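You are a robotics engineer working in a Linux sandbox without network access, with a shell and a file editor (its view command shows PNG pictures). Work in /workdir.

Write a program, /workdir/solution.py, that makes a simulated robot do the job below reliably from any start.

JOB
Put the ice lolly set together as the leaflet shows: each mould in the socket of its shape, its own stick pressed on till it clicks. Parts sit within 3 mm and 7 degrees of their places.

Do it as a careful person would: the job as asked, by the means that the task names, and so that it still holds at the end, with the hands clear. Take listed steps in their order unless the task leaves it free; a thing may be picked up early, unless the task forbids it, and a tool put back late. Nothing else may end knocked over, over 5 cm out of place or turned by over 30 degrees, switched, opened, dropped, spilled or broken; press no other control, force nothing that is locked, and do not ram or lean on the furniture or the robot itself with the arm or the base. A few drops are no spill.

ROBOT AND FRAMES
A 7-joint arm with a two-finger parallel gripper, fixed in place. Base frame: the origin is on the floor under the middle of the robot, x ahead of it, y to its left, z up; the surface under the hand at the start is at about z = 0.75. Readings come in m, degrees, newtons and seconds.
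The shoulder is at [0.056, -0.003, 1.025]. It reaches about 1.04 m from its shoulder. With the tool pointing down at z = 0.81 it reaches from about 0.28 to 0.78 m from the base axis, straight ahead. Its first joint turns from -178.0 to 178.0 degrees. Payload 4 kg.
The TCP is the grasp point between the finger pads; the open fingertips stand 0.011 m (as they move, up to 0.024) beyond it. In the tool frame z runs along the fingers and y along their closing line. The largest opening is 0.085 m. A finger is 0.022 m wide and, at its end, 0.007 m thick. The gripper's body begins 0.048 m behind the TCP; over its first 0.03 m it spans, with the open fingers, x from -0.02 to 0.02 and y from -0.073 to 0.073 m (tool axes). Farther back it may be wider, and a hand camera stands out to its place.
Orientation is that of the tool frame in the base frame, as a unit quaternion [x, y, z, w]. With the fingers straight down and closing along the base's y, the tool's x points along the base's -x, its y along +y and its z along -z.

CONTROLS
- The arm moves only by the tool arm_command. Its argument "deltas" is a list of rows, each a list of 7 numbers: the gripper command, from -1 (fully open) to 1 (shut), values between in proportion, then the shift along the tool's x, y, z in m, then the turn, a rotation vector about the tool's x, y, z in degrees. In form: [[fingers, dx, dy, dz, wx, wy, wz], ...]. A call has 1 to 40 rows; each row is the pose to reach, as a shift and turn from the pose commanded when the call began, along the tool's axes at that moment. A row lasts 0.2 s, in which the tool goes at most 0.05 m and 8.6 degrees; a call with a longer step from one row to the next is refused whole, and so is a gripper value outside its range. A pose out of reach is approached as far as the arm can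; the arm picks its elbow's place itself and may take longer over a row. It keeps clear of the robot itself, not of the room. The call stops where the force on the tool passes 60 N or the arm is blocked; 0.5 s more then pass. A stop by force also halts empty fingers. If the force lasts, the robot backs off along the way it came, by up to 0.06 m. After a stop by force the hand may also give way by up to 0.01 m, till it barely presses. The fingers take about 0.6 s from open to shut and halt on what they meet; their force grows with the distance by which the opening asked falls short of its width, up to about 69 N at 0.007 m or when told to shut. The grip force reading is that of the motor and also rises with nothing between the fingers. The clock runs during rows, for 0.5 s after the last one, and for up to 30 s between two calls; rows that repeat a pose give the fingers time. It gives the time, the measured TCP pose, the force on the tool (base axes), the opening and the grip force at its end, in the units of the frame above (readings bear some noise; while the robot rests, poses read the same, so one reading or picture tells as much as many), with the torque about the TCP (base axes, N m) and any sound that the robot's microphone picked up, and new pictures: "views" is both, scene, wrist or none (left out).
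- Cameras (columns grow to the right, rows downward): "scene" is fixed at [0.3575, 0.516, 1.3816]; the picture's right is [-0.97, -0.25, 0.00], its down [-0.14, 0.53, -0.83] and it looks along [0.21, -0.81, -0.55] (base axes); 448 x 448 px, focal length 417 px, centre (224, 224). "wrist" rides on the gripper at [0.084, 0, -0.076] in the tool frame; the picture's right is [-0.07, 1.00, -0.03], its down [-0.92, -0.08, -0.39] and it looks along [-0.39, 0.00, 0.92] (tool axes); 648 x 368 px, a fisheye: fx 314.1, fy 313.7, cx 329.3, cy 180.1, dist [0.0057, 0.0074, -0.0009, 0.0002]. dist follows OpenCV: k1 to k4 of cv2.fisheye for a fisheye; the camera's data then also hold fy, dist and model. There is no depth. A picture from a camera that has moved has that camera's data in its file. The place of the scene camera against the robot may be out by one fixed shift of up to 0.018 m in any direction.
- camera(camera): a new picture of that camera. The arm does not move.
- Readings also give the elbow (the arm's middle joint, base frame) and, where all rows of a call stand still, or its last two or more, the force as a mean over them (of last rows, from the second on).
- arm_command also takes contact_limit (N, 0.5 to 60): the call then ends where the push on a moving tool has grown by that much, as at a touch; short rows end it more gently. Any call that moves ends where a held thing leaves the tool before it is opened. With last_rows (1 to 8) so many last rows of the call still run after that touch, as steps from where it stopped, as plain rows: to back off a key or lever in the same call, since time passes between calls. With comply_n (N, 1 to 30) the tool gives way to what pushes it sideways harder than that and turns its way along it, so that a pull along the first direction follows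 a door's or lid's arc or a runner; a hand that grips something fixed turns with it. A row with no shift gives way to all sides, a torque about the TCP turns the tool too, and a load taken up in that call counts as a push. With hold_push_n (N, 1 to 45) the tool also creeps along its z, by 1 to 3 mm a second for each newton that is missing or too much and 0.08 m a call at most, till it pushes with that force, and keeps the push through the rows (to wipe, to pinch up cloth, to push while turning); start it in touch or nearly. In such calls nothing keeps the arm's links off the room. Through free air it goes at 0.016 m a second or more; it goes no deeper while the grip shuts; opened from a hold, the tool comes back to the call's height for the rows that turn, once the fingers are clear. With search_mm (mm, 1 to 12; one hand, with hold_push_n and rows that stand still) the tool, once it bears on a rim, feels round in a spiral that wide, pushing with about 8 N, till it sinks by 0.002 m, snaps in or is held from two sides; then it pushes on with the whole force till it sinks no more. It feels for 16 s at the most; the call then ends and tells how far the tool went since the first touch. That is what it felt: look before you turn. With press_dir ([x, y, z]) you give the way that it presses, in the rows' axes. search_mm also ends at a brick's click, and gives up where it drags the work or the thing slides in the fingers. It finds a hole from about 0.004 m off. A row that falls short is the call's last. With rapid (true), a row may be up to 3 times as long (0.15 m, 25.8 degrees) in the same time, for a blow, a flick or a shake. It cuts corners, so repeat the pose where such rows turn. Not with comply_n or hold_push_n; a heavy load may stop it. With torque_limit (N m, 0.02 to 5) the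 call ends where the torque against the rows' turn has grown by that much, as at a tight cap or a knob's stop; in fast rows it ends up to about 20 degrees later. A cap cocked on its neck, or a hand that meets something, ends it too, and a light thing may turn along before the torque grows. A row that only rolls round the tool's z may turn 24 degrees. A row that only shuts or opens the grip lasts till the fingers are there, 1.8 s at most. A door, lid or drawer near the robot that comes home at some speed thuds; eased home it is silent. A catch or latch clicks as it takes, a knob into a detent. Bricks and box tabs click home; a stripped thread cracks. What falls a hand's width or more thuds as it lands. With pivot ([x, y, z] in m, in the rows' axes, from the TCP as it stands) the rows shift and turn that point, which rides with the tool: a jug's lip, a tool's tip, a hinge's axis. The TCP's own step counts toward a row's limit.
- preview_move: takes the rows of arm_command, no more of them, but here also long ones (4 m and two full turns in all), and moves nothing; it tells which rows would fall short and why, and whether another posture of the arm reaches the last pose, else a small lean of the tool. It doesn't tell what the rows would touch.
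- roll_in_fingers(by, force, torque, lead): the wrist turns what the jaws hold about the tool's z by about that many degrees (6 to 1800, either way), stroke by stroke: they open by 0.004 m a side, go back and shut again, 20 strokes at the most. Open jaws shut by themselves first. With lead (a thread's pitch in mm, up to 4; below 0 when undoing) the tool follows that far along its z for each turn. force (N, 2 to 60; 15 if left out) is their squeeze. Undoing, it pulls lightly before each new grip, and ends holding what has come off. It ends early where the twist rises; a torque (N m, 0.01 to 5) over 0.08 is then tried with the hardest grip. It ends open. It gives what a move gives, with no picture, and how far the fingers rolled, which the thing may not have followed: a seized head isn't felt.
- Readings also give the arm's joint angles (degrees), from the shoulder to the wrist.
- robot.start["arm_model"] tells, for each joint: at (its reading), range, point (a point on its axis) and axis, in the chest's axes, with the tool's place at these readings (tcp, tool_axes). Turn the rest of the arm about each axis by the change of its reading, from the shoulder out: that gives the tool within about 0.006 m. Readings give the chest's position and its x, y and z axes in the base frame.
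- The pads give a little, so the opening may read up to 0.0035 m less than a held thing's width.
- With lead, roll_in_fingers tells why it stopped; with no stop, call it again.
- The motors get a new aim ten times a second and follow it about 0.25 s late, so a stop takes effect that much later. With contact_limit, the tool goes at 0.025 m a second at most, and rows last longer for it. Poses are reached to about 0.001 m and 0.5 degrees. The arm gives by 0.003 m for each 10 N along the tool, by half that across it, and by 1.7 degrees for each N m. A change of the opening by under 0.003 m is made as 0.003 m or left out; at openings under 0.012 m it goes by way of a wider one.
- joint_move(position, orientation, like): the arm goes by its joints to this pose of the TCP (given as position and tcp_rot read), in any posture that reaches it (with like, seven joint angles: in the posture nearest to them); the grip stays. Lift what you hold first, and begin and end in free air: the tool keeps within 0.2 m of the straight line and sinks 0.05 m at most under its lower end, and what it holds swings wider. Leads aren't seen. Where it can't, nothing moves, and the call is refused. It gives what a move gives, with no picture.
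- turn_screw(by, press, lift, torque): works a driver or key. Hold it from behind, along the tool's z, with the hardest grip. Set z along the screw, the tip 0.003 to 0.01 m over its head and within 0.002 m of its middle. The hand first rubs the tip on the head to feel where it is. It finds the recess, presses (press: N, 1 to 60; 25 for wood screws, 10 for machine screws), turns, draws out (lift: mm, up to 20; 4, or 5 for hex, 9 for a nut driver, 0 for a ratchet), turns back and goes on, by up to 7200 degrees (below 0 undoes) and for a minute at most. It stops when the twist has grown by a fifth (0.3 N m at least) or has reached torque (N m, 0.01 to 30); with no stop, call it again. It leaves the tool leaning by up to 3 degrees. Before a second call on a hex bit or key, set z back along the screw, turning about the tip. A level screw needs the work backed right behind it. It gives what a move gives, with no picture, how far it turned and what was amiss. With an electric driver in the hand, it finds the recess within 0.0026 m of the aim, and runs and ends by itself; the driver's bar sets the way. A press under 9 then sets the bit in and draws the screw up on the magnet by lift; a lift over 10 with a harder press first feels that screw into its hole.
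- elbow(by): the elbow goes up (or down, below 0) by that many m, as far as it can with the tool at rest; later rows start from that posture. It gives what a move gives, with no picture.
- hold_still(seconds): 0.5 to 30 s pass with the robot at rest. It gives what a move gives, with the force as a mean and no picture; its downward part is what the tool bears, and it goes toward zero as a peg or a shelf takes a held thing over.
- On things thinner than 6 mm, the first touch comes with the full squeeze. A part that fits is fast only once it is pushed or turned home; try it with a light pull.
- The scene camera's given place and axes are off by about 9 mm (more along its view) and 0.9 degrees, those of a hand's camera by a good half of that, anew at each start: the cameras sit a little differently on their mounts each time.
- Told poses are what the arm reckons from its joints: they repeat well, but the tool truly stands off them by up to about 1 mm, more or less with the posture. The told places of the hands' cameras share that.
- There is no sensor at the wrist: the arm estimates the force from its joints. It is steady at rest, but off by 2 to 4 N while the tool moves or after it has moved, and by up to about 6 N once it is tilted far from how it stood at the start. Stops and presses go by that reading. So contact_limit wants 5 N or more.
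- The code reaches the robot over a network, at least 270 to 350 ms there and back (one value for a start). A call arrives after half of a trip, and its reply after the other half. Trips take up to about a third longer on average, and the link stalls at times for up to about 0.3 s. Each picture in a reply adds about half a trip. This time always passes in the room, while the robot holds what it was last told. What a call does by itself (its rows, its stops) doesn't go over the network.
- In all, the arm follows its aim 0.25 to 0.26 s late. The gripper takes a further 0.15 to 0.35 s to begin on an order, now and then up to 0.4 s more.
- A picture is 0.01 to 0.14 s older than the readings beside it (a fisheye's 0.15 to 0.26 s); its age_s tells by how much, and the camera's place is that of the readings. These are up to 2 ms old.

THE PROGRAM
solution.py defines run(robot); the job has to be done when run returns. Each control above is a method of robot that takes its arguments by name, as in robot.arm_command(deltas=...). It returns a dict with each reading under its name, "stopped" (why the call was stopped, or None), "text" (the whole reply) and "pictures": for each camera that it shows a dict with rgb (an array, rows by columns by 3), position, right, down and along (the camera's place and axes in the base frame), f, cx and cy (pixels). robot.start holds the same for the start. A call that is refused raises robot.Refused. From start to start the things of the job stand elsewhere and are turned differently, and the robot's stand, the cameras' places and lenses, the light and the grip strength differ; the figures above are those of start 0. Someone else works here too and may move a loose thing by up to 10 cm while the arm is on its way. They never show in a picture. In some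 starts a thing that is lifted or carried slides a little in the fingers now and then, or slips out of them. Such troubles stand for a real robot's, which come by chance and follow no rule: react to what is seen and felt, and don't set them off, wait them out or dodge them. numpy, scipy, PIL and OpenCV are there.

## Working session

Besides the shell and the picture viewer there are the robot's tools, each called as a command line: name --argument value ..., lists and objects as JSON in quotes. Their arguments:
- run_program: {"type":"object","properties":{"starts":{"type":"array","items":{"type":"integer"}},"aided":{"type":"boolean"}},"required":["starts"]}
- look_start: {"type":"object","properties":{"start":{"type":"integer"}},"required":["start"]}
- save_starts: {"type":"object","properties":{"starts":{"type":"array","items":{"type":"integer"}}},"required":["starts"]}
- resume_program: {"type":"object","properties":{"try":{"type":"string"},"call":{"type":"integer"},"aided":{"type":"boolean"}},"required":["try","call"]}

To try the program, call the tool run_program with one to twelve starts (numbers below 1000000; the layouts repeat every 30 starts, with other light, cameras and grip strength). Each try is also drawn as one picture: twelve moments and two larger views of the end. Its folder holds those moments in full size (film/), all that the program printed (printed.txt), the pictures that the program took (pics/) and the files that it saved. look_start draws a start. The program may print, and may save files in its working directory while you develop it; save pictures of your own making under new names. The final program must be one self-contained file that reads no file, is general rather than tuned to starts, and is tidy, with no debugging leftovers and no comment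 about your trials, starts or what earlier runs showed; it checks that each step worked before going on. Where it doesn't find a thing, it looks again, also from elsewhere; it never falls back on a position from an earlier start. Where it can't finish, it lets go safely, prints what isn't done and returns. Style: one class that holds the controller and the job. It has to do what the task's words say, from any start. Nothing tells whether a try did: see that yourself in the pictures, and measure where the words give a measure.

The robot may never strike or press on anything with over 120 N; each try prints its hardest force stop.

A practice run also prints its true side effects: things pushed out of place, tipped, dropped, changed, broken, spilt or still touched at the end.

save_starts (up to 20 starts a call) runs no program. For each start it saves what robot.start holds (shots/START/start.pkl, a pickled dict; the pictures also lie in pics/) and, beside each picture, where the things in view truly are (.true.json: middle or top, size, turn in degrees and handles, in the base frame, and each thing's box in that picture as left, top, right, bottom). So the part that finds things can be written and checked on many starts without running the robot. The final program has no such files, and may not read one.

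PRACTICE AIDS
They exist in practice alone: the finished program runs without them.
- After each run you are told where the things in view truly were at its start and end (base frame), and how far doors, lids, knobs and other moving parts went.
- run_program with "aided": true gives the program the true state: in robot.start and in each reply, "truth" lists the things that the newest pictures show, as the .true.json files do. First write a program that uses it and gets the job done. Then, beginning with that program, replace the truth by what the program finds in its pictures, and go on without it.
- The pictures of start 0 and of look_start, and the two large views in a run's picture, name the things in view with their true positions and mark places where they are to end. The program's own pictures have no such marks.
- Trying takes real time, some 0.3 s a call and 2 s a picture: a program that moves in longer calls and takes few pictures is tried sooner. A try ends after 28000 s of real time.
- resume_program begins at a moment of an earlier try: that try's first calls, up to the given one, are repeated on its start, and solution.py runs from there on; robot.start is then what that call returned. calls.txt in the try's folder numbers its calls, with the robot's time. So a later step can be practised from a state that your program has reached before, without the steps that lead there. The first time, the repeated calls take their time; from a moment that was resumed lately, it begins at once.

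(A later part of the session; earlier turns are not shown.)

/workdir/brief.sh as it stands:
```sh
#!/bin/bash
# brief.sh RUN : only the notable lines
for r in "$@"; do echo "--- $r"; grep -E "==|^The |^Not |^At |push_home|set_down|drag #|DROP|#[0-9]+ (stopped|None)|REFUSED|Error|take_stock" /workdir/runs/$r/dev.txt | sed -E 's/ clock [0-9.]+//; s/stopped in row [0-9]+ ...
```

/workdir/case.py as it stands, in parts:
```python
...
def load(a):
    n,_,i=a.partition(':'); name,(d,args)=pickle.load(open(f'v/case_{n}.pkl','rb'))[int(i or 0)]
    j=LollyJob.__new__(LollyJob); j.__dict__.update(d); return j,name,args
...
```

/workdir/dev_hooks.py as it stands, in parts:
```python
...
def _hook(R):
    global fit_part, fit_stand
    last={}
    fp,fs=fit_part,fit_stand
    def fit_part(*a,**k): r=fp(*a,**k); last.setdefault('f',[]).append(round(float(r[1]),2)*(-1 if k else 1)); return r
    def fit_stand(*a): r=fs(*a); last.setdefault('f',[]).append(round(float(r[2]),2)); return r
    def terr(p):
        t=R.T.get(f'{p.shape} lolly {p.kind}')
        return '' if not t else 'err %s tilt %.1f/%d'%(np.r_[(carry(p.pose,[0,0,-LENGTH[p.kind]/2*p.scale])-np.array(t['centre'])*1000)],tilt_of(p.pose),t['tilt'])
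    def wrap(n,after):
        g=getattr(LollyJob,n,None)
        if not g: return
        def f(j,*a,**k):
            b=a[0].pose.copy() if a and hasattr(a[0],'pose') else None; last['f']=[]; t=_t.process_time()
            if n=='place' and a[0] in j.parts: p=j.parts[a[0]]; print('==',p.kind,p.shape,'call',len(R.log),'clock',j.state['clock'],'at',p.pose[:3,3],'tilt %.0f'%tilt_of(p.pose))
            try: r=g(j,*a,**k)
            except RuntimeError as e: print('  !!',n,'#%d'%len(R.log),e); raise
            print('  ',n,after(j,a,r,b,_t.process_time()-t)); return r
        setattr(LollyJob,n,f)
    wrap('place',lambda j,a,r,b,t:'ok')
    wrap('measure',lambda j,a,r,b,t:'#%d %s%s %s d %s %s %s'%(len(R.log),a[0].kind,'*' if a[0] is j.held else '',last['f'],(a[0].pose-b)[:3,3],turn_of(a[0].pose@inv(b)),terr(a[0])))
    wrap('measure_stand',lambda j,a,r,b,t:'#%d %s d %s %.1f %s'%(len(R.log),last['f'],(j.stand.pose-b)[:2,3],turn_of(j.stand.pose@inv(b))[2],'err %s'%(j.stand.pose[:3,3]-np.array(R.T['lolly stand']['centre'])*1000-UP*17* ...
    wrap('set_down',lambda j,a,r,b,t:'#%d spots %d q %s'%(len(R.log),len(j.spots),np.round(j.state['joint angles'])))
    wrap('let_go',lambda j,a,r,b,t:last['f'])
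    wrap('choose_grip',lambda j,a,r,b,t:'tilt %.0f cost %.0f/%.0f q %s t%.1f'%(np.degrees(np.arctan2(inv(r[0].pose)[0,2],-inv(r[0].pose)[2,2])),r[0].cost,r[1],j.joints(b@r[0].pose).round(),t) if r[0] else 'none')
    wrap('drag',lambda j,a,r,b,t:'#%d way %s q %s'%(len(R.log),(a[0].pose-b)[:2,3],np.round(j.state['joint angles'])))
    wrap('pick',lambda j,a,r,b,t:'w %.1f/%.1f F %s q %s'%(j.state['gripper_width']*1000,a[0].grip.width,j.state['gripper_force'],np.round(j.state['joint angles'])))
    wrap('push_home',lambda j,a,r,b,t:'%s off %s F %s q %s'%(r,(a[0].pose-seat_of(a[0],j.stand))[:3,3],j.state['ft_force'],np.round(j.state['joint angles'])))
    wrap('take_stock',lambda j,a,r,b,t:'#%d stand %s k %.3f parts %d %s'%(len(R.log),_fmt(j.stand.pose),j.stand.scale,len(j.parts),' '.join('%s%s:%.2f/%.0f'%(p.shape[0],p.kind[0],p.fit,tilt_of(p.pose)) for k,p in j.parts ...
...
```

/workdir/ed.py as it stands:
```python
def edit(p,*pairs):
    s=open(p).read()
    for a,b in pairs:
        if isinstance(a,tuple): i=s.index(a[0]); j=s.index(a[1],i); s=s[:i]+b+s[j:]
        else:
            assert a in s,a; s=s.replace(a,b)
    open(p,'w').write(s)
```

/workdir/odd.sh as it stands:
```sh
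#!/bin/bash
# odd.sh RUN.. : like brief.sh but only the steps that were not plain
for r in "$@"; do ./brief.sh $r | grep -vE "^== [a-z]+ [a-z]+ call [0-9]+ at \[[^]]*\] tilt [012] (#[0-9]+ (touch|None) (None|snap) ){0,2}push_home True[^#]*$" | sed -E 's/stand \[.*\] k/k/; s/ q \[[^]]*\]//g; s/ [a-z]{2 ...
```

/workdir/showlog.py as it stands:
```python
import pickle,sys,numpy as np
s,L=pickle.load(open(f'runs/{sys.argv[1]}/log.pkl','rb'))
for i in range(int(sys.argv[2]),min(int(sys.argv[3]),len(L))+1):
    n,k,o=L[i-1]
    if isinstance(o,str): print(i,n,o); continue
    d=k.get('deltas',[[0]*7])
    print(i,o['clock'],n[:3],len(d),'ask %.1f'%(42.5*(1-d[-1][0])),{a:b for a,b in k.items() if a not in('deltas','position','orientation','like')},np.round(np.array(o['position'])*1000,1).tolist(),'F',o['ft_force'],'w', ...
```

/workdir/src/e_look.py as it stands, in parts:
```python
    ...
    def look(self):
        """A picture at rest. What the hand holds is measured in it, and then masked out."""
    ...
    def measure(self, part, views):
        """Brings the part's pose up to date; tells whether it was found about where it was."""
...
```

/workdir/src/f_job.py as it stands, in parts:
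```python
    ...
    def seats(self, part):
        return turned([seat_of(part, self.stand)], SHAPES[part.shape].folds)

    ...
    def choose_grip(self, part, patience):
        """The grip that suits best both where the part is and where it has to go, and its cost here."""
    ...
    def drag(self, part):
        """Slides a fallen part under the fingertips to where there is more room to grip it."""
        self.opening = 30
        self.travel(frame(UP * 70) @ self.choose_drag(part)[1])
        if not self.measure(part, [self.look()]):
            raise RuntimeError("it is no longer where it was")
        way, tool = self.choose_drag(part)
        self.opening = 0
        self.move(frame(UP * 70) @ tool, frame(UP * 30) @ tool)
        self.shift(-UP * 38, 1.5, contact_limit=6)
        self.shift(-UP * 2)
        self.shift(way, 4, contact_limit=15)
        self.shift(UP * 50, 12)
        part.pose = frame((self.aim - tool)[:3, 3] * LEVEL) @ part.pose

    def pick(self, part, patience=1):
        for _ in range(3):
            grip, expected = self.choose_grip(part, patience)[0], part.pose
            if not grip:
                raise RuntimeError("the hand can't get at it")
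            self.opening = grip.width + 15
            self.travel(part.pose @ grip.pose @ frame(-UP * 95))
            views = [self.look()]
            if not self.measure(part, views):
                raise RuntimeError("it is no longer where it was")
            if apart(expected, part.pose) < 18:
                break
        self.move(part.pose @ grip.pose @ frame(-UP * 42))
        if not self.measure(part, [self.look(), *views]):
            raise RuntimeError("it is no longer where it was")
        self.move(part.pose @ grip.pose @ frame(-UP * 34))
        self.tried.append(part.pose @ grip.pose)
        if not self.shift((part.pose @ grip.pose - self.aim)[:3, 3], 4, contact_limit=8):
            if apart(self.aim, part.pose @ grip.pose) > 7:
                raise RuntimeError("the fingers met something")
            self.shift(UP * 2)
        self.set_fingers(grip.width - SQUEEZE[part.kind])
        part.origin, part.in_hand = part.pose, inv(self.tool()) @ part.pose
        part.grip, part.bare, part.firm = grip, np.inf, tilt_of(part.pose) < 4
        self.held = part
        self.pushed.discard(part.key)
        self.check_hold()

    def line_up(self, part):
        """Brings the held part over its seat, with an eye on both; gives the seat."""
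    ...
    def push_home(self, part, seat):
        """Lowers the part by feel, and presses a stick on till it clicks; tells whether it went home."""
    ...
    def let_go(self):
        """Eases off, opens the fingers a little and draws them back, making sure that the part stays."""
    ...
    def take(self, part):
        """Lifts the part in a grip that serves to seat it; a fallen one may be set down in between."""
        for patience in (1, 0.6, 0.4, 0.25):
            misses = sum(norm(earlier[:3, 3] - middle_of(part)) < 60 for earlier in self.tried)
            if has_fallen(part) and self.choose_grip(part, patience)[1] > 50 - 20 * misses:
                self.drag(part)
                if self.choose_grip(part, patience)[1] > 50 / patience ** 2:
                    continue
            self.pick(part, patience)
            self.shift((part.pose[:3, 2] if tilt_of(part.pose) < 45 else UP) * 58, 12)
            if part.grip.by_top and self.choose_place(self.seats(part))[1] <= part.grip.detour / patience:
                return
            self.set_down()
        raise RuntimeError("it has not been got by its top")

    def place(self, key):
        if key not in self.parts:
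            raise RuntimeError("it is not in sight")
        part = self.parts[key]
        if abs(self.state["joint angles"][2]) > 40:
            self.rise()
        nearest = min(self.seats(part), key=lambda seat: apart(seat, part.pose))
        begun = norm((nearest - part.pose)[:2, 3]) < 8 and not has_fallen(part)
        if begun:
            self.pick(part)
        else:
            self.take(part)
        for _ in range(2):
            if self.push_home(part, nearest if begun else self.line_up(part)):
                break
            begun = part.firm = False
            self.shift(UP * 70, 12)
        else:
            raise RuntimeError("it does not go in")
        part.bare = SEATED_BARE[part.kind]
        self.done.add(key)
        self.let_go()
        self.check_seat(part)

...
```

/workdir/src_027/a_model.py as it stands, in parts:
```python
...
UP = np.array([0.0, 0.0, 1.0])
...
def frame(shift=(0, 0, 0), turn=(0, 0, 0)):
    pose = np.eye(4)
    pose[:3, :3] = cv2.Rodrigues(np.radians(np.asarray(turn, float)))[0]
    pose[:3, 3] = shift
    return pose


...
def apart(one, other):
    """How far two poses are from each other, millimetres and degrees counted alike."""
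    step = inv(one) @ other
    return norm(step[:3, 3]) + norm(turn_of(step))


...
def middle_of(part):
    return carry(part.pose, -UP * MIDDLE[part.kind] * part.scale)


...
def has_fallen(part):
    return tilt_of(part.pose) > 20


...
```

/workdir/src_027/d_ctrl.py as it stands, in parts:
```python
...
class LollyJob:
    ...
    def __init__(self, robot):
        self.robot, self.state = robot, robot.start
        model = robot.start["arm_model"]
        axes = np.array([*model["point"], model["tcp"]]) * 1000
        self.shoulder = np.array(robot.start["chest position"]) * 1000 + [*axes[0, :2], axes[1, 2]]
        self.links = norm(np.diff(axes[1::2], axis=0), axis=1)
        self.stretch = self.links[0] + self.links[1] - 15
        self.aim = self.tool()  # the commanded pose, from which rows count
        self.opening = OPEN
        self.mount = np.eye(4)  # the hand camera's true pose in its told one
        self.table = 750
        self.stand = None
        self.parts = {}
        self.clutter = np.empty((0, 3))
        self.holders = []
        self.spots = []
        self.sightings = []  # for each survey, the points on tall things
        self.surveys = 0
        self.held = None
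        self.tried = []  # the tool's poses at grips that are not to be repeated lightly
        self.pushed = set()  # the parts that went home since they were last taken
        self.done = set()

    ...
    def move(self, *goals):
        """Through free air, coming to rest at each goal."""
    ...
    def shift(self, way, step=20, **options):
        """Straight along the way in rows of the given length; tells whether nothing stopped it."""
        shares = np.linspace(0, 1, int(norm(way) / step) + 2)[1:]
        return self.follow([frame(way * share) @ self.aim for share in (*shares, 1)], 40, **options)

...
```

```bash
cd /workdir && echo "--- 28"; awk '/== mould hexagon/{p=1} p' runs/029_start28/dev.txt | grep -v "measure_stand\|!!" | sed -E 's/stand \[.*\] k/k/; s/ [a-z]{2}:(1.00|0.9[0-9])\/[012]\b//g' | cut -c1-160 | head -64;  echo "--- 17"; awk '/== mould triangle/{p=1} p' runs/029_start17/dev.txt | grep -v "measure_stand\|!!" | sed -E 's/stand \[.*\] k/k/; s/ [a-z]{2}:(1.00|0.9[0-9])\/[012]\b//g'| cut -c1-160 | sed -n 6,32p; ./odd.sh 029_start13 | sed -n 5,10p
```

```text
--- 28
== mould hexagon call 42 clock 83.1 at [ 551.5 -504.1  852.7] tilt 0
   choose_grip tilt 10 cost 0/1 q [-45.  56.   0.  52.   1.  62.  -3.] t0.2
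   measure #44 mould [1.0] d [ 0.2 -0.5  1.3] [0.1 0.1 1.7] err [-0.3  0.4  1.5] tilt 0.0/0
   measure #46 mould [1.0] d [-0.2 -0.2 -1.1] [ 0.  -0.  -0.6] err [-0.5  0.2  0.4] tilt 0.0/0
   pick w 34.0/34.0 F 24.8 q [-42.  56.  10.  52.  -9.  63.   3.]
DROP at 0.20
   #52 None thud [-2.8, 1.2, -2.2] 0.0428
At the hexagon mould: it is not between the fingers.
   take_stock #84 k 0.999 parts 10 hm:0.96/89
== mould hexagon call 84 clock 167.3 at [ 611.4 -561.   782.2] tilt 89
   choose_grip tilt 90 cost 12/64 q [-55.  65.   0.  52.  35.  48. -14.] t0.7
   choose_grip tilt 100 cost 18/48 q [-37.  62.   0.  50.   9.  60. -57.] t0.8
   choose_grip tilt 90 cost 12/60 q [-55.  61.   0.  62.  38.  44.  -9.] t0.7
   choose_grip tilt 90 cost 12/81 q [-55.  60.   0.  63.  38.  43.  -9.] t0.7
   choose_grip tilt 80 cost 12/77 q [-56.  65.   0.  53.  38.  58. -11.] t0.8
   choose_grip tilt 110 cost 18/39 q [-43.  70.   0.  35.  16.  60. -53.] t0.7
   choose_grip tilt 120 cost 16/84 q [-39.  68.   0.  45.  30.  49. -67.] t0.7
   choose_grip tilt -110 cost 16/23 q [-43.  68.   0.  41.  17.  56. 126.] t0.7
   choose_grip tilt 100 cost 14/38 q [-37.  64.   0.  46.   9.  62. -57.] t0.8
   choose_grip tilt 120 cost 16/38 q [-41.  70.   0.  40.  29.  50. -63.] t0.6
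   choose_grip tilt 130 cost 18/23 q [ -17.   56.    0.   81.   61.   46. -119.] t0.8
   choose_grip tilt -120 cost 16/21 q [-43.  65.   0.  53.  32.  43. 113.] t0.7
   choose_grip tilt 100 cost 16/16 q [-47.  61.   0.  53.   7.  56. -46.] t0.6
   choose_grip tilt 110 cost 16/17 q [-22.  53.   0.  75.  27.  45. -86.] t0.7
   choose_grip tilt 120 cost 18/19 q [-44.  58.   0.  69.  38.  35. -73.] t0.6
   choose_grip tilt 110 cost 16/16 q [-51.  61.   0.  56.  16.  46. -48.] t0.6
   measure #86 mould [0.93] d [0.  0.7 1. ] [-0.9  3.  -0.1] err [-1.   0.1 -0.4] tilt 87.8/87
   choose_grip tilt 90 cost 12/42 q [-53.  61.   0.  60.  32.  44. -16.] t0.8
   choose_grip tilt 100 cost 18/64 q [-36.  63.   0.  47.  12.  63. -58.] t0.8
   choose_grip tilt 100 cost 12/74 q [-53.  60.   0.  62.  28.  33. -18.] t0.7
   choose_grip tilt 100 cost 18/82 q [-36.  64.   0.  46.  12.  64. -58.] t0.8
   choose_grip tilt 90 cost 12/76 q [-55.  63.   0.  54.  31.  48. -16.] t0.7
   choose_grip tilt 120 cost 18/77 q [-38.  67.   0.  47.  34.  50. -69.] t0.7
   choose_grip tilt 120 cost 16/27 q [-41.  68.   0.  45.  33.  50. -66.] t0.7
   choose_grip tilt 80 cost 12/57 q [-52.  62.   0.  56.  34.  55. -15.] t0.8
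   choose_grip tilt 120 cost 16/48 q [-40.  72.   0.  36.  31.  55. -63.] t0.7
   choose_grip tilt 130 cost 18/23 q [ -16.   58.    0.   78.   59.   49. -115.] t0.8
   choose_grip tilt -120 cost 18/24 q [-43.  69.   0.  43.  31.  50. 117.] t0.7
   choose_grip tilt 110 cost 16/17 q [-43.  62.   0.  54.  22.  51. -58.] t0.6
   choose_grip tilt 100 cost 16/16 q [-26.  56.   0.  65.  14.  56. -71.] t0.7
   choose_grip tilt 100 cost 16/16 q [-49.  61.   0.  53.  10.  57. -45.] t0.6
   choose_grip tilt 120 cost 18/18 q [-43.  59.   0.  67.  40.  39. -74.] t0.6
   #88 stopped in row 23: touch None [-4.2, 2.4, 1.3] 0.0
   drag #91 way [ -0.3 151. ] q [-14.  52.  17.  66.  14.  56.  -6.]
   choose_grip tilt 100 cost 16/16 q [-26.  56.   0.  65.  14.  55. -71.] t0.6
   choose_grip tilt 100 cost 16/16 q [-26.  56.   0.  65.  14.  55. -71.] t0.6
   measure #93 mould [0.5, -0.54, -0.57, 0.52, -0.99] d [  7.5 -17.7   8.8] [-4.2 43.5 -0.8] err [-0.4 -1.4  6.1] tilt 84.7/87
   choose_grip tilt 100 cost 12/17 q [-23.  67.   0.  40.  20.  80. -68.] t0.7
   measure #95 mould [0.67, -0.76, -0.75, 0.88, -0.95, -0.95] d [ 3.8 -1.9  5.3] [ 2.6  0.4 -0.2] err [ 3.5 -3.2 13.3] tilt 87.3/87
   measure #97 mould [0.88, -0.93, -0.95] d [-1.4  3.1 -6.5] [-6.2 15.4  0.2] err [ 0.9 -0.5  2.9] tilt 82.1/87
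At the hexagon mould: the arm fell short.
   take_stock #132 k 0.999 parts 10 hm:0.93/86 fm:1.00/97
== mould hexagon call 132 clock 300.2 at [ 627.2 -435.1  786.1] tilt 86
   choose_grip tilt 120 cost 18/28 q [ -19.   53.    0.   84.   54.   36. -108.] t0.9
   choose_grip tilt 120 cost 18/28 q [ -19.   53.    0.   84.   54.   36. -108.] t0.9
   measure #135 mould [0.93] d [-0.5  0.3 -1.7] [1.5 0.9 0.2] err [-0.9  1.3  0.4] tilt 87.3/87
   measure #137 mould [0.94] d [ 0.1 -0.1 -0.5] [ 0.2  0.8 -0.1] err [-0.8  1.3  0.2] tilt 87.6/87
   pick w 31.3/31.9 F 25.2 q [ -9.  54.  21.  82.  22.  31. -83.]
   #142 stopped in row 7: the held thing left the tool thud [-1.8, 3.5, -0.2] 0.0252
At the hexagon mould: it is not between the fingers.
   take_stock #174 k 0.999 parts 10 sm:1.00/3 hs:0.86/2 hm:0.91/85 fm:1.00/96
== mould hexagon call 174 clock 390.2 at [ 621.3 -432.9  785.8] tilt 85
   choose_grip tilt 130 cost 18/24 q [ -13.   57.    0.   83.   67.   47. -127.] t0.8
   choose_grip tilt 100 cost 18/20 q [-25.  53.   0.  73.  18.  46. -75.] t0.8
--- 17
DROP at 0.59
   #198 None thud [-0.2, -0.7, 3.5] 0.0403
At the triangle mould: it is not between the fingers.
   take_stock #230 k 1.020 parts 10 rs:0.99/5 tm:0.99/89
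== mould triangle call 230 clock 482.0 at [ 541.4 -169.6  768.4] tilt 89
   choose_grip tilt -70 cost 10/24 q [  1.  46.   0. 106.  63.  39. -72.] t0.7
   choose_grip tilt -70 cost 10/24 q [  1.  46.   0. 106.  63.  39. -72.] t0.8
   measure #233 mould [0.98] d [-1.5 -0.4 -1. ] [-2.2  0.8  0.5] err [-0.9  0.9 -0.2] tilt 89.2/89
   measure #235 mould [0.86, -0.99] d [-0.   0.1 -0.4] [ 1.1 -0.4  0. ] err [-0.9  1.1 -0.6] tilt 89.2/89
   pick w 32.0/31.8 F 48.9 q [ 16.  48.  22. 107.  46.  27. -59.]
   measure #242 mould* [0.99] d [-0.1 -0.4  0.4] [ 0.6 -0.9 -0.1] err [-0.4  0.9  0.2] tilt 87.5/87
   let_go [0.7, 0.35]
   set_down #253 spots 46 q [ 54.  52.   3.  63.  16.  63. -89.]
   choose_grip tilt -50 cost 4/12 q [  60.   61.    0.   69.   45.   59. -117.] t0.6
   choose_grip tilt -50 cost 4/12 q [  60.   61.    0.   69.   45.   59. -117.] t0.6
   measure #255 mould [0.73, -0.76, -0.76, 0.73, -0.76, -0.77] d [-0.2  1.7 -1.4] [ 2.6 -3.  -4.1] err [0.6 3.4 6.6] tilt 88.3/87
   measure #257 mould [0.78, -0.83, -0.81, 0.78, -0.82, -1.0] d [ 0.  -3.2 -4.4] [ 23.8 -12.6  -1.3] err [0.6 0.4 0. ] tilt 85.5/87
   #259 stopped in row 7: touch None [0.1, -0.5, 1.0] 0.0468
At the triangle mould: the fingers met something.
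   take_stock #294 k 1.020 parts 10 rs:0.99/6 tm:0.97/89
== mould triangle call 294 clock 627.1 at [522.  435.3 761.9] tilt 89
   choose_grip tilt 70 cost 18/18 q [52. 63.  0. 55. 21. 68. 86.] t0.9
   choose_grip tilt 70 cost 18/19 q [54. 63.  0. 54. 20. 69. 84.] t0.8
   choose_grip tilt -50 cost 14/29 q [  63.   69.    0.   52.   39.   74. -111.] t0.8
   choose_grip tilt -50 cost 14/37 q [  62.   70.    0.   50.   39.   75. -110.] t0.8
   choose_grip tilt 70 cost 18/18 q [57. 64.  0. 52. 20. 71. 83.] t0.9
   choose_grip tilt 70 cost 18/18 q [57. 62.  0. 57. 20. 68. 82.] t0.9
 take_stock #142 k 0.942 parts 10 ss:0.97/3 ts:0.98/3 sm:0.86/86
== mould square call 142 at [ 794.4 -180.8 757.8] tilt 86 set_down #165 spots 79 #185 touch None push_home True off [ 0.8 -0.2 1. ]
== mould triangle call 194 at [646.9 46.4 843.9] tilt 0DROP at 0.32
At the triangle mould: it is not between the fingers. #218 None thud, thud, thud
 take_stock #237 k 0.942 parts 9 ts:0.98/3
At the triangle mould: it is not in sight.
```

```bash
cd /workdir && sed -i "s/    wrap('choose_grip',lambda j,a,r,b,t:'tilt/    wrap('choose_grip',lambda j,a,r,b,t:None if a[0] is not j.parts.get(a[0].key) else 'tilt/; s/            print('  ',n,after(j,a,r,b,_t.process_time()-t)); return r/            if (m:=after(j,a,r,b,_t.process_time()-t)) is not None: print('  ',n,m)\n            return r/" dev_hooks.py; grep -B1 -m2 "!! drag\|!! pick.*longer" runs/029_start17/dev.txt | cut -c1-150;  grep -B1 -m2 "!! drag\|!! pick.*longer" runs/029_start28/dev.txt | cut -c1-150; python3 showlog.py 029_start28 91 102 | cut -c1-150; python3 - <<'E'
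import pickle
s,L=pickle.load(open('/workdir/runs/029_start28/log.pkl','rb'))
for i in range(92,103): print(i,L[i-1][2]['joint angles'])
print(L[98][2]['text'][:500])
E
```

```text
   measure #305 mould [0.0, -0.0, -0.0, 0.0, -0.0, -0.0] d [0. 0. 0.] [ 0. -0.  0.] err [-123.    70.9   -0.1] tilt 86.8/87
  !! pick #305 it is no longer where it was
--
   measure #352 mould [0.0, -0.0, -0.0, 0.0, -0.0, -0.0] d [0. 0. 0.] [-0.  0. -0.] err [-108.9   -0.7    0.6] tilt 85.7/87
  !! pick #352 it is no longer where it was
   measure #258 mould [0.0, -0.0, -0.0, 0.0, -0.17, -0.17] d [0. 0. 0.] [ 0.  0. -0.] err [-94.5  54.8   7. ] tilt 98.0/87
  !! pick #258 it is no longer where it was
--
   measure #303 mould [0.0, -0.01, -0.01, 0.0, -0.19, -0.19] d [0. 0. 0.] [0. 0. 0.] err [-54.1  23.9   7.8] tilt 89.8/104
  !! pick #303 it is no longer where it was
91 224.5 arm 6 ask 0.0 {} [611.5, -363.9, 869.0] F [-0.4, 0.9, -0.6] w 0.0 34.7  
92 230.2 arm 18 ask 46.9 {} [612.0, -316.3, 888.0] F [-2.4, 2.1, -1.1] w 0.0477 0.1  
93 231.2 arm 1 ask 46.9 {'views': 'wrist'} [612.1, -316.4, 888.5] F [-2.4, 2.0, -0.9] w 0.0477 0.0  
94 235.1 arm 11 ask 43.2 {} [643.1, -326.7, 892.3] F [-1.0, 2.2, -0.7] w 0.0437 0.1  
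95 236.1 arm 1 ask 43.2 {'views': 'wrist'} [643.1, -326.8, 892.6] F [-1.0, 2.2, -0.7] w 0.0437 0.0  
96 238.0 arm 4 ask 43.2 {} [634.1, -345.5, 851.9] F [-1.7, 1.3, 1.0] w 0.0437 0.1  
97 238.9 arm 1 ask 43.2 {'views': 'wrist'} [634.2, -345.6, 852.2] F [-1.7, 1.4, 1.0] w 0.0437 0.0  
98 241.0 arm 5 ask 43.2 {} [593.5, -323.4, 825.7] F [-0.5, -0.2, -1.1] w 0.0437 0.0  
99 243.2 arm 14 ask 43.2 {'contact_limit': 8} [607.4, -334.7, 814.6] F [0.0, 1.9, 2.7] w 0.0443 0.1  
100 245.1 arm 4 ask 56.3 {} [606.3, -335.4, 812.1] F [-1.1, 2.0, -1.3] w 0.0565 0.0  
101 246.1 arm 5 ask 56.3 {} [607.6, -333.6, 815.7] F [-0.4, 0.5, -1.9] w 0.0565 0.0  
102 251.4 arm 20 ask 56.3 {} [573.5, -311.7, 1189.6] F [-2.5, 2.1, -0.2] w 0.0565 0.1  
92 [-13.2, 50.2, 24.7, 62.2, -8.2, 65.6, -57.5]
93 [-13.3, 50.1, 24.7, 62.2, -8.2, 65.6, -57.5]
94 [-15.2, 67.4, 27.0, 25.2, -4.0, 95.5, -59.2]
95 [-15.3, 67.4, 27.0, 25.2, -4.0, 95.5, -59.2]
96 [-17.9, 69.7, 25.7, 26.6, -5.3, 92.4, -57.7]
97 [-17.9, 69.7, 25.7, 26.7, -5.3, 92.3, -57.7]
98 [-13.1, 76.5, 29.6, 23.6, 1.5, 101.7, -53.8]
99 [-18.0, 85.4, 30.9, 2.1, -0.4, 112.6, -53.6]
100 [-18.3, 85.6, 30.7, 2.1, -0.6, 112.6, -53.3]
101 [-18.2, 85.6, 30.7, 1.4, -0.6, 113.1, -53.3]
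102 [-21.9, 20.7, 15.7, 61.2, -7.5, 71.7, 4.6]
clock: 243.2
position: [0.6074, -0.3347, 0.8146]
tcp_rot: [0.732, -0.609, -0.083, 0.293]
ft_force: [0.0, 1.9, 2.7]
ft_torque: [-0.31, -0.11, 0.23]
gripper_width: 0.0443
gripper_force: 0.1
joint angles: [-18.0, 85.4, 30.9, 2.1, -0.4, 112.6, -53.6]
elbow: [0.4569, -0.136, 1.0549]
out of reach, approached as far as the arm can: row 7 (row 7: joint 4 at its end (1 is at the shoulder); short by 0.005 m and 0.0 degrees)
joints allow a turn about the tool's z of: [120.0, -220.0]
chest position: [-0.000
```

```bash
cd /workdir && grep -E "^==|drag #|touch" runs/029_start17/dev.txt | tail -16 | cut -c1-130; python3 showlog.py 029_start17 296 305 | cut -c1-150; grep -E "^==|drag #|touch" runs/029_start28/dev.txt | tail -22 | cut -c1-130;  python3 showlog.py 029_start28 250 258 | cut -c1-150
```

```text
   #259 stopped in row 7: touch None [0.1, -0.5, 1.0] 0.0468
== mould triangle call 294 clock 627.1 at [522.  435.3 761.9] tilt 89
   #299 stopped in row 23: touch None [-1.0, 0.7, 3.5] 0.0
   drag #302 way [-129.8   73.9] q [ 38.  55. -34.  64.  29.  69. -31.]
== mould triangle call 341 clock 772.9 at [516.7 437.5 768.3] tilt 82
   #346 stopped in row 24: touch None [0.0, 0.2, 2.0] 0.0
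   drag #349 way [-110.1    0.3] q [ 29.  50. -35.  76.  30.  63. -28.]
== mould triangle call 388 clock 915.5 at [515.8 438.8 765.1] tilt 85
   #394 stopped in row 22: touch None [0.3, 0.2, 1.9] 0.0
   drag #397 way [-79.9  -0.6] q [ 23.  57. -49.  69.  42.  71. -32.]
== mould triangle call 436 clock 1063.6 at [515.6 438.  764.1] tilt 88
   #441 stopped in row 23: touch None [0.5, -0.1, 2.0] 0.0
   drag #444 way [-111.5    0.1] q [ 29.  50. -35.  76.  30.  63. -28.]
== mould triangle call 483 clock 1207.8 at [516.7 438.2 768.6] tilt 82
   #488 stopped in row 23: touch None [-1.2, -1.7, 2.1] 0.0
   drag #491 way [-110.9    0.1] q [ 28.  50. -37.  76.  31.  64. -29.]
296 660.0 arm 14 ask 30.0 {} [560.7, 410.2, 870.1] F [0.0, -0.1, 0.8] w 0.0299 0.0  
297 661.0 arm 1 ask 30.0 {'views': 'wrist'} [560.8, 410.2, 870.5] F [-0.1, 0.0, 0.7] w 0.0299 0.1  
298 674.6 arm 7 ask 0.0 {} [560.5, 408.5, 829.2] F [-1.2, -0.3, 2.5] w 0.0 39.8  
299 680.0 arm 27 ask 0.0 {'contact_limit': 6} [560.2, 408.9, 803.1] F [-1.0, 0.7, 3.5] w 0.0 40.2 stopped in row 23: the force on the tool changed b 
300 681.1 arm 2 ask 0.0 {} [560.3, 409.1, 803.0] F [-1.4, 0.4, 5.6] w 0.0 39.6  
301 689.8 arm 39 ask 0.0 {'contact_limit': 15} [430.1, 483.9, 801.0] F [0.0, 0.4, 1.5] w 0.0 40.2  
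302 691.8 arm 6 ask 0.0 {} [429.8, 483.3, 851.3] F [-0.2, -1.8, 0.7] w 0.0 39.9  
303 698.1 arm 20 ask 51.7 {} [352.9, 537.4, 931.5] F [2.2, -0.6, 3.1] w 0.0515 0.1  
304 700.5 arm 8 ask 51.7 {} [346.8, 541.4, 852.9] F [0.3, 0.0, 1.3] w 0.0515 0.1  
305 701.5 arm 1 ask 51.7 {'views': 'wrist'} [346.9, 541.4, 853.1] F [0.4, -0.4, 1.4] w 0.0515 0.1  
   #88 stopped in row 23: touch None [-4.2, 2.4, 1.3] 0.0
   drag #91 way [ -0.3 151. ] q [-14.  52.  17.  66.  14.  56.  -6.]
== mould hexagon call 132 clock 300.2 at [ 627.2 -435.1  786.1] tilt 86
== mould hexagon call 174 clock 390.2 at [ 621.3 -432.9  785.8] tilt 85
   #179 stopped in row 24: touch None [-2.8, 0.9, 1.0] 0.0
   drag #182 way [-14.3  51.8] q [-21.  47.  -2.  74.  34.  53.  40.]
   #239 stopped in row 30: touch None [-4.2, 1.0, 0.5] 0.0363
== mould flat call 248 clock 588.5 at [ 695.2 -335.7  779.1] tilt 97
   drag #256 way [-130.3   75.2] q [-35.  36.  -6.  95.   6.  33. -49.]
== mould flat call 291 clock 688.6 at [ 661.3 -316.   779.2] tilt 89
   #297 stopped in row 27: touch None [-1.5, 2.0, 1.0] 0.0
   drag #300 way [-95.3  55.3] q [-52.  40. -33.  95.  37.  37.  60.]
== mould flat call 336 clock 810.9 at [ 621.  -286.6  761.8] tilt 105
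   drag #343 way [-55.2  95.2] q [-26.  41.  -0.  82.   0.  57. -50.]
== mould flat call 379 clock 920.4 at [ 620.6 -286.1  762.9] tilt 103
   drag #386 way [-54.2  94.7] q [ -4.  46.  39.  82. -30.  63. -27.]
== mould flat call 424 clock 1038.4 at [ 621.4 -286.3  761.6] tilt 104
   drag #431 way [-75.3 129.5] q [-16.  38.  11.  89.  -8.  54. -47.]
== mould flat call 467 clock 1156.2 at [ 621.  -286.6  761. ] tilt 105
   drag #474 way [-75. 130.] q [-17.  38.   9.  89.  -7.  54. -48.]
== mould flat call 510 clock 1272.7 at [ 620.6 -286.   763. ] tilt 103
   drag #517 way [-54.4  94.6] q [-21.  41.   7.  82.  -6.  57. -46.]
250 599.0 arm 3 ask 30.0 {} [677.7, -370.6, 894.0] F [-2.0, 3.9, 1.3] w 0.0304 0.0  
251 600.0 arm 1 ask 30.0 {'views': 'wrist'} [677.9, -370.7, 894.4] F [-1.9, 3.9, 1.4] w 0.0304 0.0  
252 606.6 arm 7 ask 0.0 {} [677.4, -370.9, 856.2] F [-1.6, 0.3, -0.4] w 0.0 30.8  
253 612.8 arm 27 ask 0.0 {'contact_limit': 6} [678.2, -371.4, 819.6] F [-1.8, 4.3, 3.5] w 0.0 31.1  
254 613.9 arm 2 ask 0.0 {} [678.5, -371.5, 819.5] F [-2.0, 5.0, 5.3] w 0.0 31.0  
255 622.5 arm 39 ask 0.0 {'contact_limit': 15} [547.6, -296.1, 816.4] F [-1.3, 3.1, -0.7] w 0.0 31.1  
256 624.5 arm 6 ask 0.0 {} [547.9, -295.6, 865.9] F [-1.0, 2.8, -2.6] w 0.0 31.2  
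257 629.3 arm 18 ask 55.2 {} [548.3, -293.0, 889.9] F [-1.6, 0.5, -1.2] w 0.0552 0.1  
258 630.2 arm 1 ask 55.2 {'views': 'wrist'} [548.3, -293.1, 890.1] F [-1.5, 0.6, -1.1] w 0.0552 0.1  
```

```bash
cd /workdir && grep -A1 "^== mould flat" runs/029_start28/dev.txt | grep choose | cut -c1-100; grep -A1 "^== mould tri" runs/029_start17/dev.txt | grep choose | cut -c1-100; ./odd.sh 029_start126 029_start2 029_start7 029_start20 | cut -c1-200; grep -h "measure #" runs/029_*/dev.txt | python3 -c "
import sys,re,numpy as np
for l in sys.stdin:
    m=re.search(r'err \[(.*?)\]',l)
    if m and np.linalg.norm(np.fromstring(m[1],sep=' '))>4 and '[0.0, -0.0' not in l: print(l.strip()[:170])
" | head -30
```

```text
   choose_grip none
   choose_grip tilt -70 cost 10/15 q [ -20.   68.    0.   39.   19.   78. -101.] t0.3
   choose_grip tilt -90 cost 10/13 q [ -25.   51.    0.   79.   23.   42. -108.] t0.4
   choose_grip tilt -90 cost 10/11 q [ -27.   55.    0.   68.   16.   55. -100.] t0.4
   choose_grip tilt -90 cost 10/12 q [ -26.   52.    0.   77.   21.   45. -106.] t0.3
   choose_grip tilt -90 cost 10/11 q [ -25.   52.    0.   77.   23.   44. -108.] t0.4
   choose_grip tilt -90 cost 10/12 q [-27.  60.   0.  56.  14.  68. -98.] t0.4
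   choose_grip tilt 5 cost 0/4 q [-25.  52.   0.  58.   2.  64. -21.] t0.3
   choose_grip tilt -70 cost 10/24 q [  1.  46.   0. 106.  63.  39. -72.] t0.7
   choose_grip tilt 70 cost 18/18 q [52. 63.  0. 55. 21. 68. 86.] t0.9
   choose_grip tilt -50 cost 12/14 q [  58.   62.    0.   64.   37.   63. -111.] t0.7
   choose_grip tilt -50 cost 14/16 q [  60.   66.    0.   57.   37.   71. -107.] t0.8
   choose_grip tilt -50 cost 14/18 q [  61.   62.    0.   66.   43.   63. -120.] t0.8
   choose_grip tilt -50 cost 12/13 q [  58.   66.    0.   54.   33.   72. -102.] t0.7
--- 029_start126
 take_stock #43 k 0.925 parts 10
== mould hexagon call 43 at [583.8 181. 839. ] tilt 0DROP at 0.13 #54 None thud
At the hexagon mould: it is not between the fingers.
 take_stock #86 k 0.925 parts 10 hm:0.98/87 fm:0.99/97
== mould hexagon call 86 at [563.6 62.8 774.8] tilt 87 set_down #108 spots 82
 take_stock #152 k 0.925 parts 10 hm:0.98/71 fm:0.99/98 #164 touch None push_home True off [1.2 0.9 1. ] q [-42. 46. -10. 114. -81. 39. -31
== mould flat call 173 at [473.5 46.8 770.1] tilt 98 set_down #196 spots 78 set_down #217 spots 78 #222 touch None drag #225 way [-55.8 -94.9] #240 touch None se
At the flat mould: it is not between the fingers.
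 take_stock #291 k 0.925 parts 10 fm:0.94/87
== mould flat call 291 at [ 381.1 -100.1 753.1] tilt 87 set_down #314 spots 68 #319 touch None drag #322 way [-76.9 -76.2] #337 touch None set_down #345 spots 68 q [10. 68. -7. 59. 64. 84. 50
== mould round call 426 at [662.3 130.9 838.8] tilt 1DROP at 0.78
At the round mould: it is not between the fingers.
 take_stock #469 k 0.925 parts 10 rm:1.00/69
== mould round call 469 at [521. 37.2 777.5] tilt 69 #488 touch None push_home True off [-0. 0.7 1. ]
 take_stock #528 k 0.925 parts 10
Not in place: the hexagon stick, the flat stick, the square stick, the triangle stick, the round stick.
--- 029_start2
 take_stock #43 k 1.064 parts 10
== mould hexagon call 43 at [ 441.3 -601. 860.6] tilt 0DROP at 0.05 #56 None thud
At the hexagon mould: it is not between the fingers.
 take_stock #88 k 1.064 parts 10 hm:1.00/96
== mould hexagon call 88 at [ 382. -680.3 786.9] tilt 96 set_down #111 spots 43 #131 touch None push_home True off [-0.1 -0.6 1.1]
== mould flat call 140 at [ 558.5 -499.7 859.7] tilt 1DROP at 0.84 #151 None thud
At the flat mould: it is not between the fingers.
 take_stock #183 k 1.064 parts 10
== mould square call 209 at [ 362.6 -520.1 859.4] tilt 0DROP at 0.34 #219 None thud
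At the square mould: it is not between the fingers.
 take_stock #251 k 1.064 parts 10 sm:0.84/84
== mould square call 251 at [ 362.4 -293. 765.1] tilt 84 #255 touch None drag #258 way [-131.3 -75.1]
At the square mould: it is no longer where it was.
 take_stock #295 k 1.064 parts 10 sm:0.84/87
== mould square call 295 at [ 356.8 -296.9 762.6] tilt 87 set_down #317 spots 41 #336 touch None #339 touch None push_home True off [-0.3 1.4 1. ]
== mould round call 374 at [ 547.9 -607.3 858.6] tilt 1 #382 the held thing left the tool None
At the round mould: it is not between the fingers.
 take_stock #415 k 1.064 parts 10
 take_stock #471 k 1.064 parts 10
Not in place: the hexagon stick, the flat stick, the square stick, the triangle stick, the round stick.
--- 029_start7
 take_stock #42 k 1.061 parts 10
== mould flat call 68 at [703.6 -34.8 852.2] tilt 1DROP at 0.11 #78 None thud
At the flat mould: it is not between the fingers.
 take_stock #111 k 1.061 parts 10 fm:0.95/89
== mould flat call 111 at [814.9 20.1 774.7] tilt 89 set_down #134 spots 59 #150 touch None set_down #158 spots 59 #176 touch None push_home True off [-0.2 0.4 1.1] q [ 11. 47. -7. 75. 6. 58.
== mould square call 185 at [507.8 -18.8 852.3] tilt 0DROP at 0.53 #195 None thud
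At the square mould: it is not between the fingers.
 take_stock #227 k 1.061 parts 10 sm:0.99/43
== mould square call 227 at [605.5 117.2 825.7] tilt 43 set_down #251 spots 59 #269 touch None push_home True off [0.6 0.6 1.9]
== mould triangle call 278 at [605.3 -11.1 853.3] tilt 0DROP at 0.21 #289 None thud
At the triangle mould: it is not between the fingers.
 take_stock #321 k 1.061 parts 10 tm:0.99/95
== mould triangle call 321 at [582.8 -96.6 778.1] tilt 95 #335 touch None set_down #343 spots 58 #348 touch None drag #351 way [-47.3 -25.8] #370 touch None push_home True off [0.3 0.5 2.1] q [ 3
 take_stock #411 k 1.061 parts 10
 take_stock #469 k 1.061 parts 10
Not in place: the hexagon stick, the flat stick, the square stick, the triangle stick, the round stick.
--- 029_start20
 take_stock #44 k 1.073 parts 10 hs:1.00/3 rs:1.00/3 ss:0.96/4
== mould hexagon call 44 at [591.6 373.3 854.3] tilt 1DROP at 0.46 #55 None thud
At the hexagon mould: it is not between the fingers.
 take_stock #87 k 1.073 parts 10 hs:1.00/3 ss:0.99/4 rs:0.99/4
== mould square call 140 at [689.7 315. 854.2] tilt 0DROP at 0.85 #151 None thud
At the square mould: it is not between the fingers.
 take_stock #185 k 1.073 parts 10 hs:1.00/3 rs:1.00/3 ss:1.00/4 sm:0.99/73
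== mould square call 185 at [563.1 174.2 779.7] tilt 73
 take_stock #232 k 1.073 parts 10 sm:0.99/86 hs:0.99/3 rs:0.99/3 ss:0.98/4 #244 touch None push_home True off [-1.1 -0.4 4.5]
== mould triangle call 253 at [604.9 263.8 854.6] tilt 0DROP at 0.69 #264 None thud
At the triangle mould: it is not between the fingers.
 take_stock #296 k 1.073 parts 10 hs:1.00/4 ss:0.99/4 rs:0.99/4 tm:0.97/88
== mould triangle call 296 at [697.8 165.3 754.4] tilt 88 set_down #320 spots 57
 take_stock #365 k 1.073 parts 10 tm:0.97/64 hs:1.00/3 ss:0.99/5 rs:0.99/4 #377 touch None #380 touch None push_home True off [-0.1 -1.5 1.6]
 take_stock #446 k 1.073 parts 10 rs:0.99/3 hs:1.00/3 ss:0.97/4
Not in place: the hexagon stick, the flat stick, the square stick, the triangle stick, the round stick.
measure #255 mould [0.73, -0.76, -0.76, 0.73, -0.76, -0.77] d [-0.2  1.7 -1.4] [ 2.6 -3.  -4.1] err [0.6 3.4 6.6] tilt 88.3/87
measure #359 mould* [0.87, -0.95, -0.94] d [ 0.5 -0.   0.3] [-0.6  2.3  1.1] err [-1.   1.6 -3.6] tilt 63.5/66
measure #365 mould* [0.98] d [-0.3  0.1 -0.9] [-0.7 -0.3  0. ] err [-0.3  1.5 -3.7] tilt 63.8/65
measure #93 mould [0.5, -0.54, -0.57, 0.52, -0.99] d [  7.5 -17.7   8.8] [-4.2 43.5 -0.8] err [-0.4 -1.4  6.1] tilt 84.7/87
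measure #95 mould [0.67, -0.76, -0.75, 0.88, -0.95, -0.95] d [ 3.8 -1.9  5.3] [ 2.6  0.4 -0.2] err [ 3.5 -3.2 13.3] tilt 87.3/87
measure #185 mould [0.3, -0.43, -0.99] d [ 0.7 19.8  3. ] [-19.8  -1.   -0.9] err [ 0.3 -0.1 -4.7] tilt 67.4/66
measure #196 mould* [0.6, -0.82, -0.89, 0.67, -0.57, -0.57] d [ 3.2  1.7 -3.4] [ 0.1 -0.1 -2.1] err [ 1.6  1.9 -4.1] tilt 0.2/1
measure #198 mould* [0.63, -0.67, -0.7, 0.44, -0.58, -0.58] d [ 1.9  2.4 -2.7] [-1.4  0.7 -2.4] err [ 3.   2.3 -6.6] tilt 1.6/1
measure #345 mould [0.0, -0.31, -0.31, 0.0, -0.4, -0.4] d [0. 0. 0.] [-0.  0.  0.] err [-55.5  95.5   1.4] tilt 105.6/104
measure #519 mould [0.0, -0.31, -0.31, 0.0, -0.19, -0.19] d [0. 0. 0.] [-0. -0. -0.] err [-55.2  95.6   1.2] tilt 105.4/104
measure #253 mould [1.0] d [ 1.2  0.8 -1.8] [-0.5  0.9  0. ] err [ 1.6  0.4 -4.4] tilt 86.1/87
```

```bash
cd /workdir && cat > e1.py <<'E'
from ed import edit
edit('src/f_job.py',
(('    def pick(self','        self.move(part.pose @ grip.pose @ frame(-UP * 34))'),'''    def approach(self, part, patience):
        """Brings the open hand up to the part, choosing anew while it lies otherwise than thought; gives the grip."""
        views = []
        for _ in range(4):
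            grip, expected = self.choose_grip(part, patience)[0], part.pose
            if not grip:
                raise RuntimeError("the hand can't get at it")
            self.opening = grip.width + 15
            for go, back in ((self.travel, 95), (self.move, 42)):
                go(part.pose @ grip.pose @ frame(-UP * back))
                views.append(self.look())
                if not self.measure(part, views[-3:]):
                    raise RuntimeError("it is no longer where it was")
                if apart(expected, part.pose) > (12 if has_fallen(part) else 18):
                    break
            else:
                return grip
        raise RuntimeError("the pictures of it don't agree")

    def pick(self, part, patience):
        grip = self.approach(part, patience)
'''),
('''        self.opening = 30
''','''        self.opening = 30
        self.dragged.append(middle_of(part))
'''),
('''            if has_fallen(part) and self.choose_grip(part, patience)[1] > 50 - 20 * misses:
''','''            stuck = any(norm(earlier - middle_of(part)) < 20 for earlier in self.dragged)
            if has_fallen(part) and self.choose_grip(part, patience)[1] > (150 if stuck else 30 if misses else 50):
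'''),
('misses = sum(norm','misses = any(norm'),('misses','missed'),
(('        nearest = min(self.seats(part)','            self.shift(UP * 70, 12)'),'''        self.take(part)
        for _ in range(2):
            if self.push_home(part, self.line_up(part)):
                break
            part.firm = False
'''),
('''        self.done.add(key)
        self.let_go()''','''        self.done.add(key)
        self.tried, self.dragged = [], []
        self.let_go()'''))
edit('src/d_ctrl.py',('''        self.pushed = set()''','''        self.dragged = []  # where the part in work lay when it was to be slid away
        self.pushed = set()'''))
E
python3 e1.py
./build.sh dev 2 2
```

```text
1491 solution.py
```

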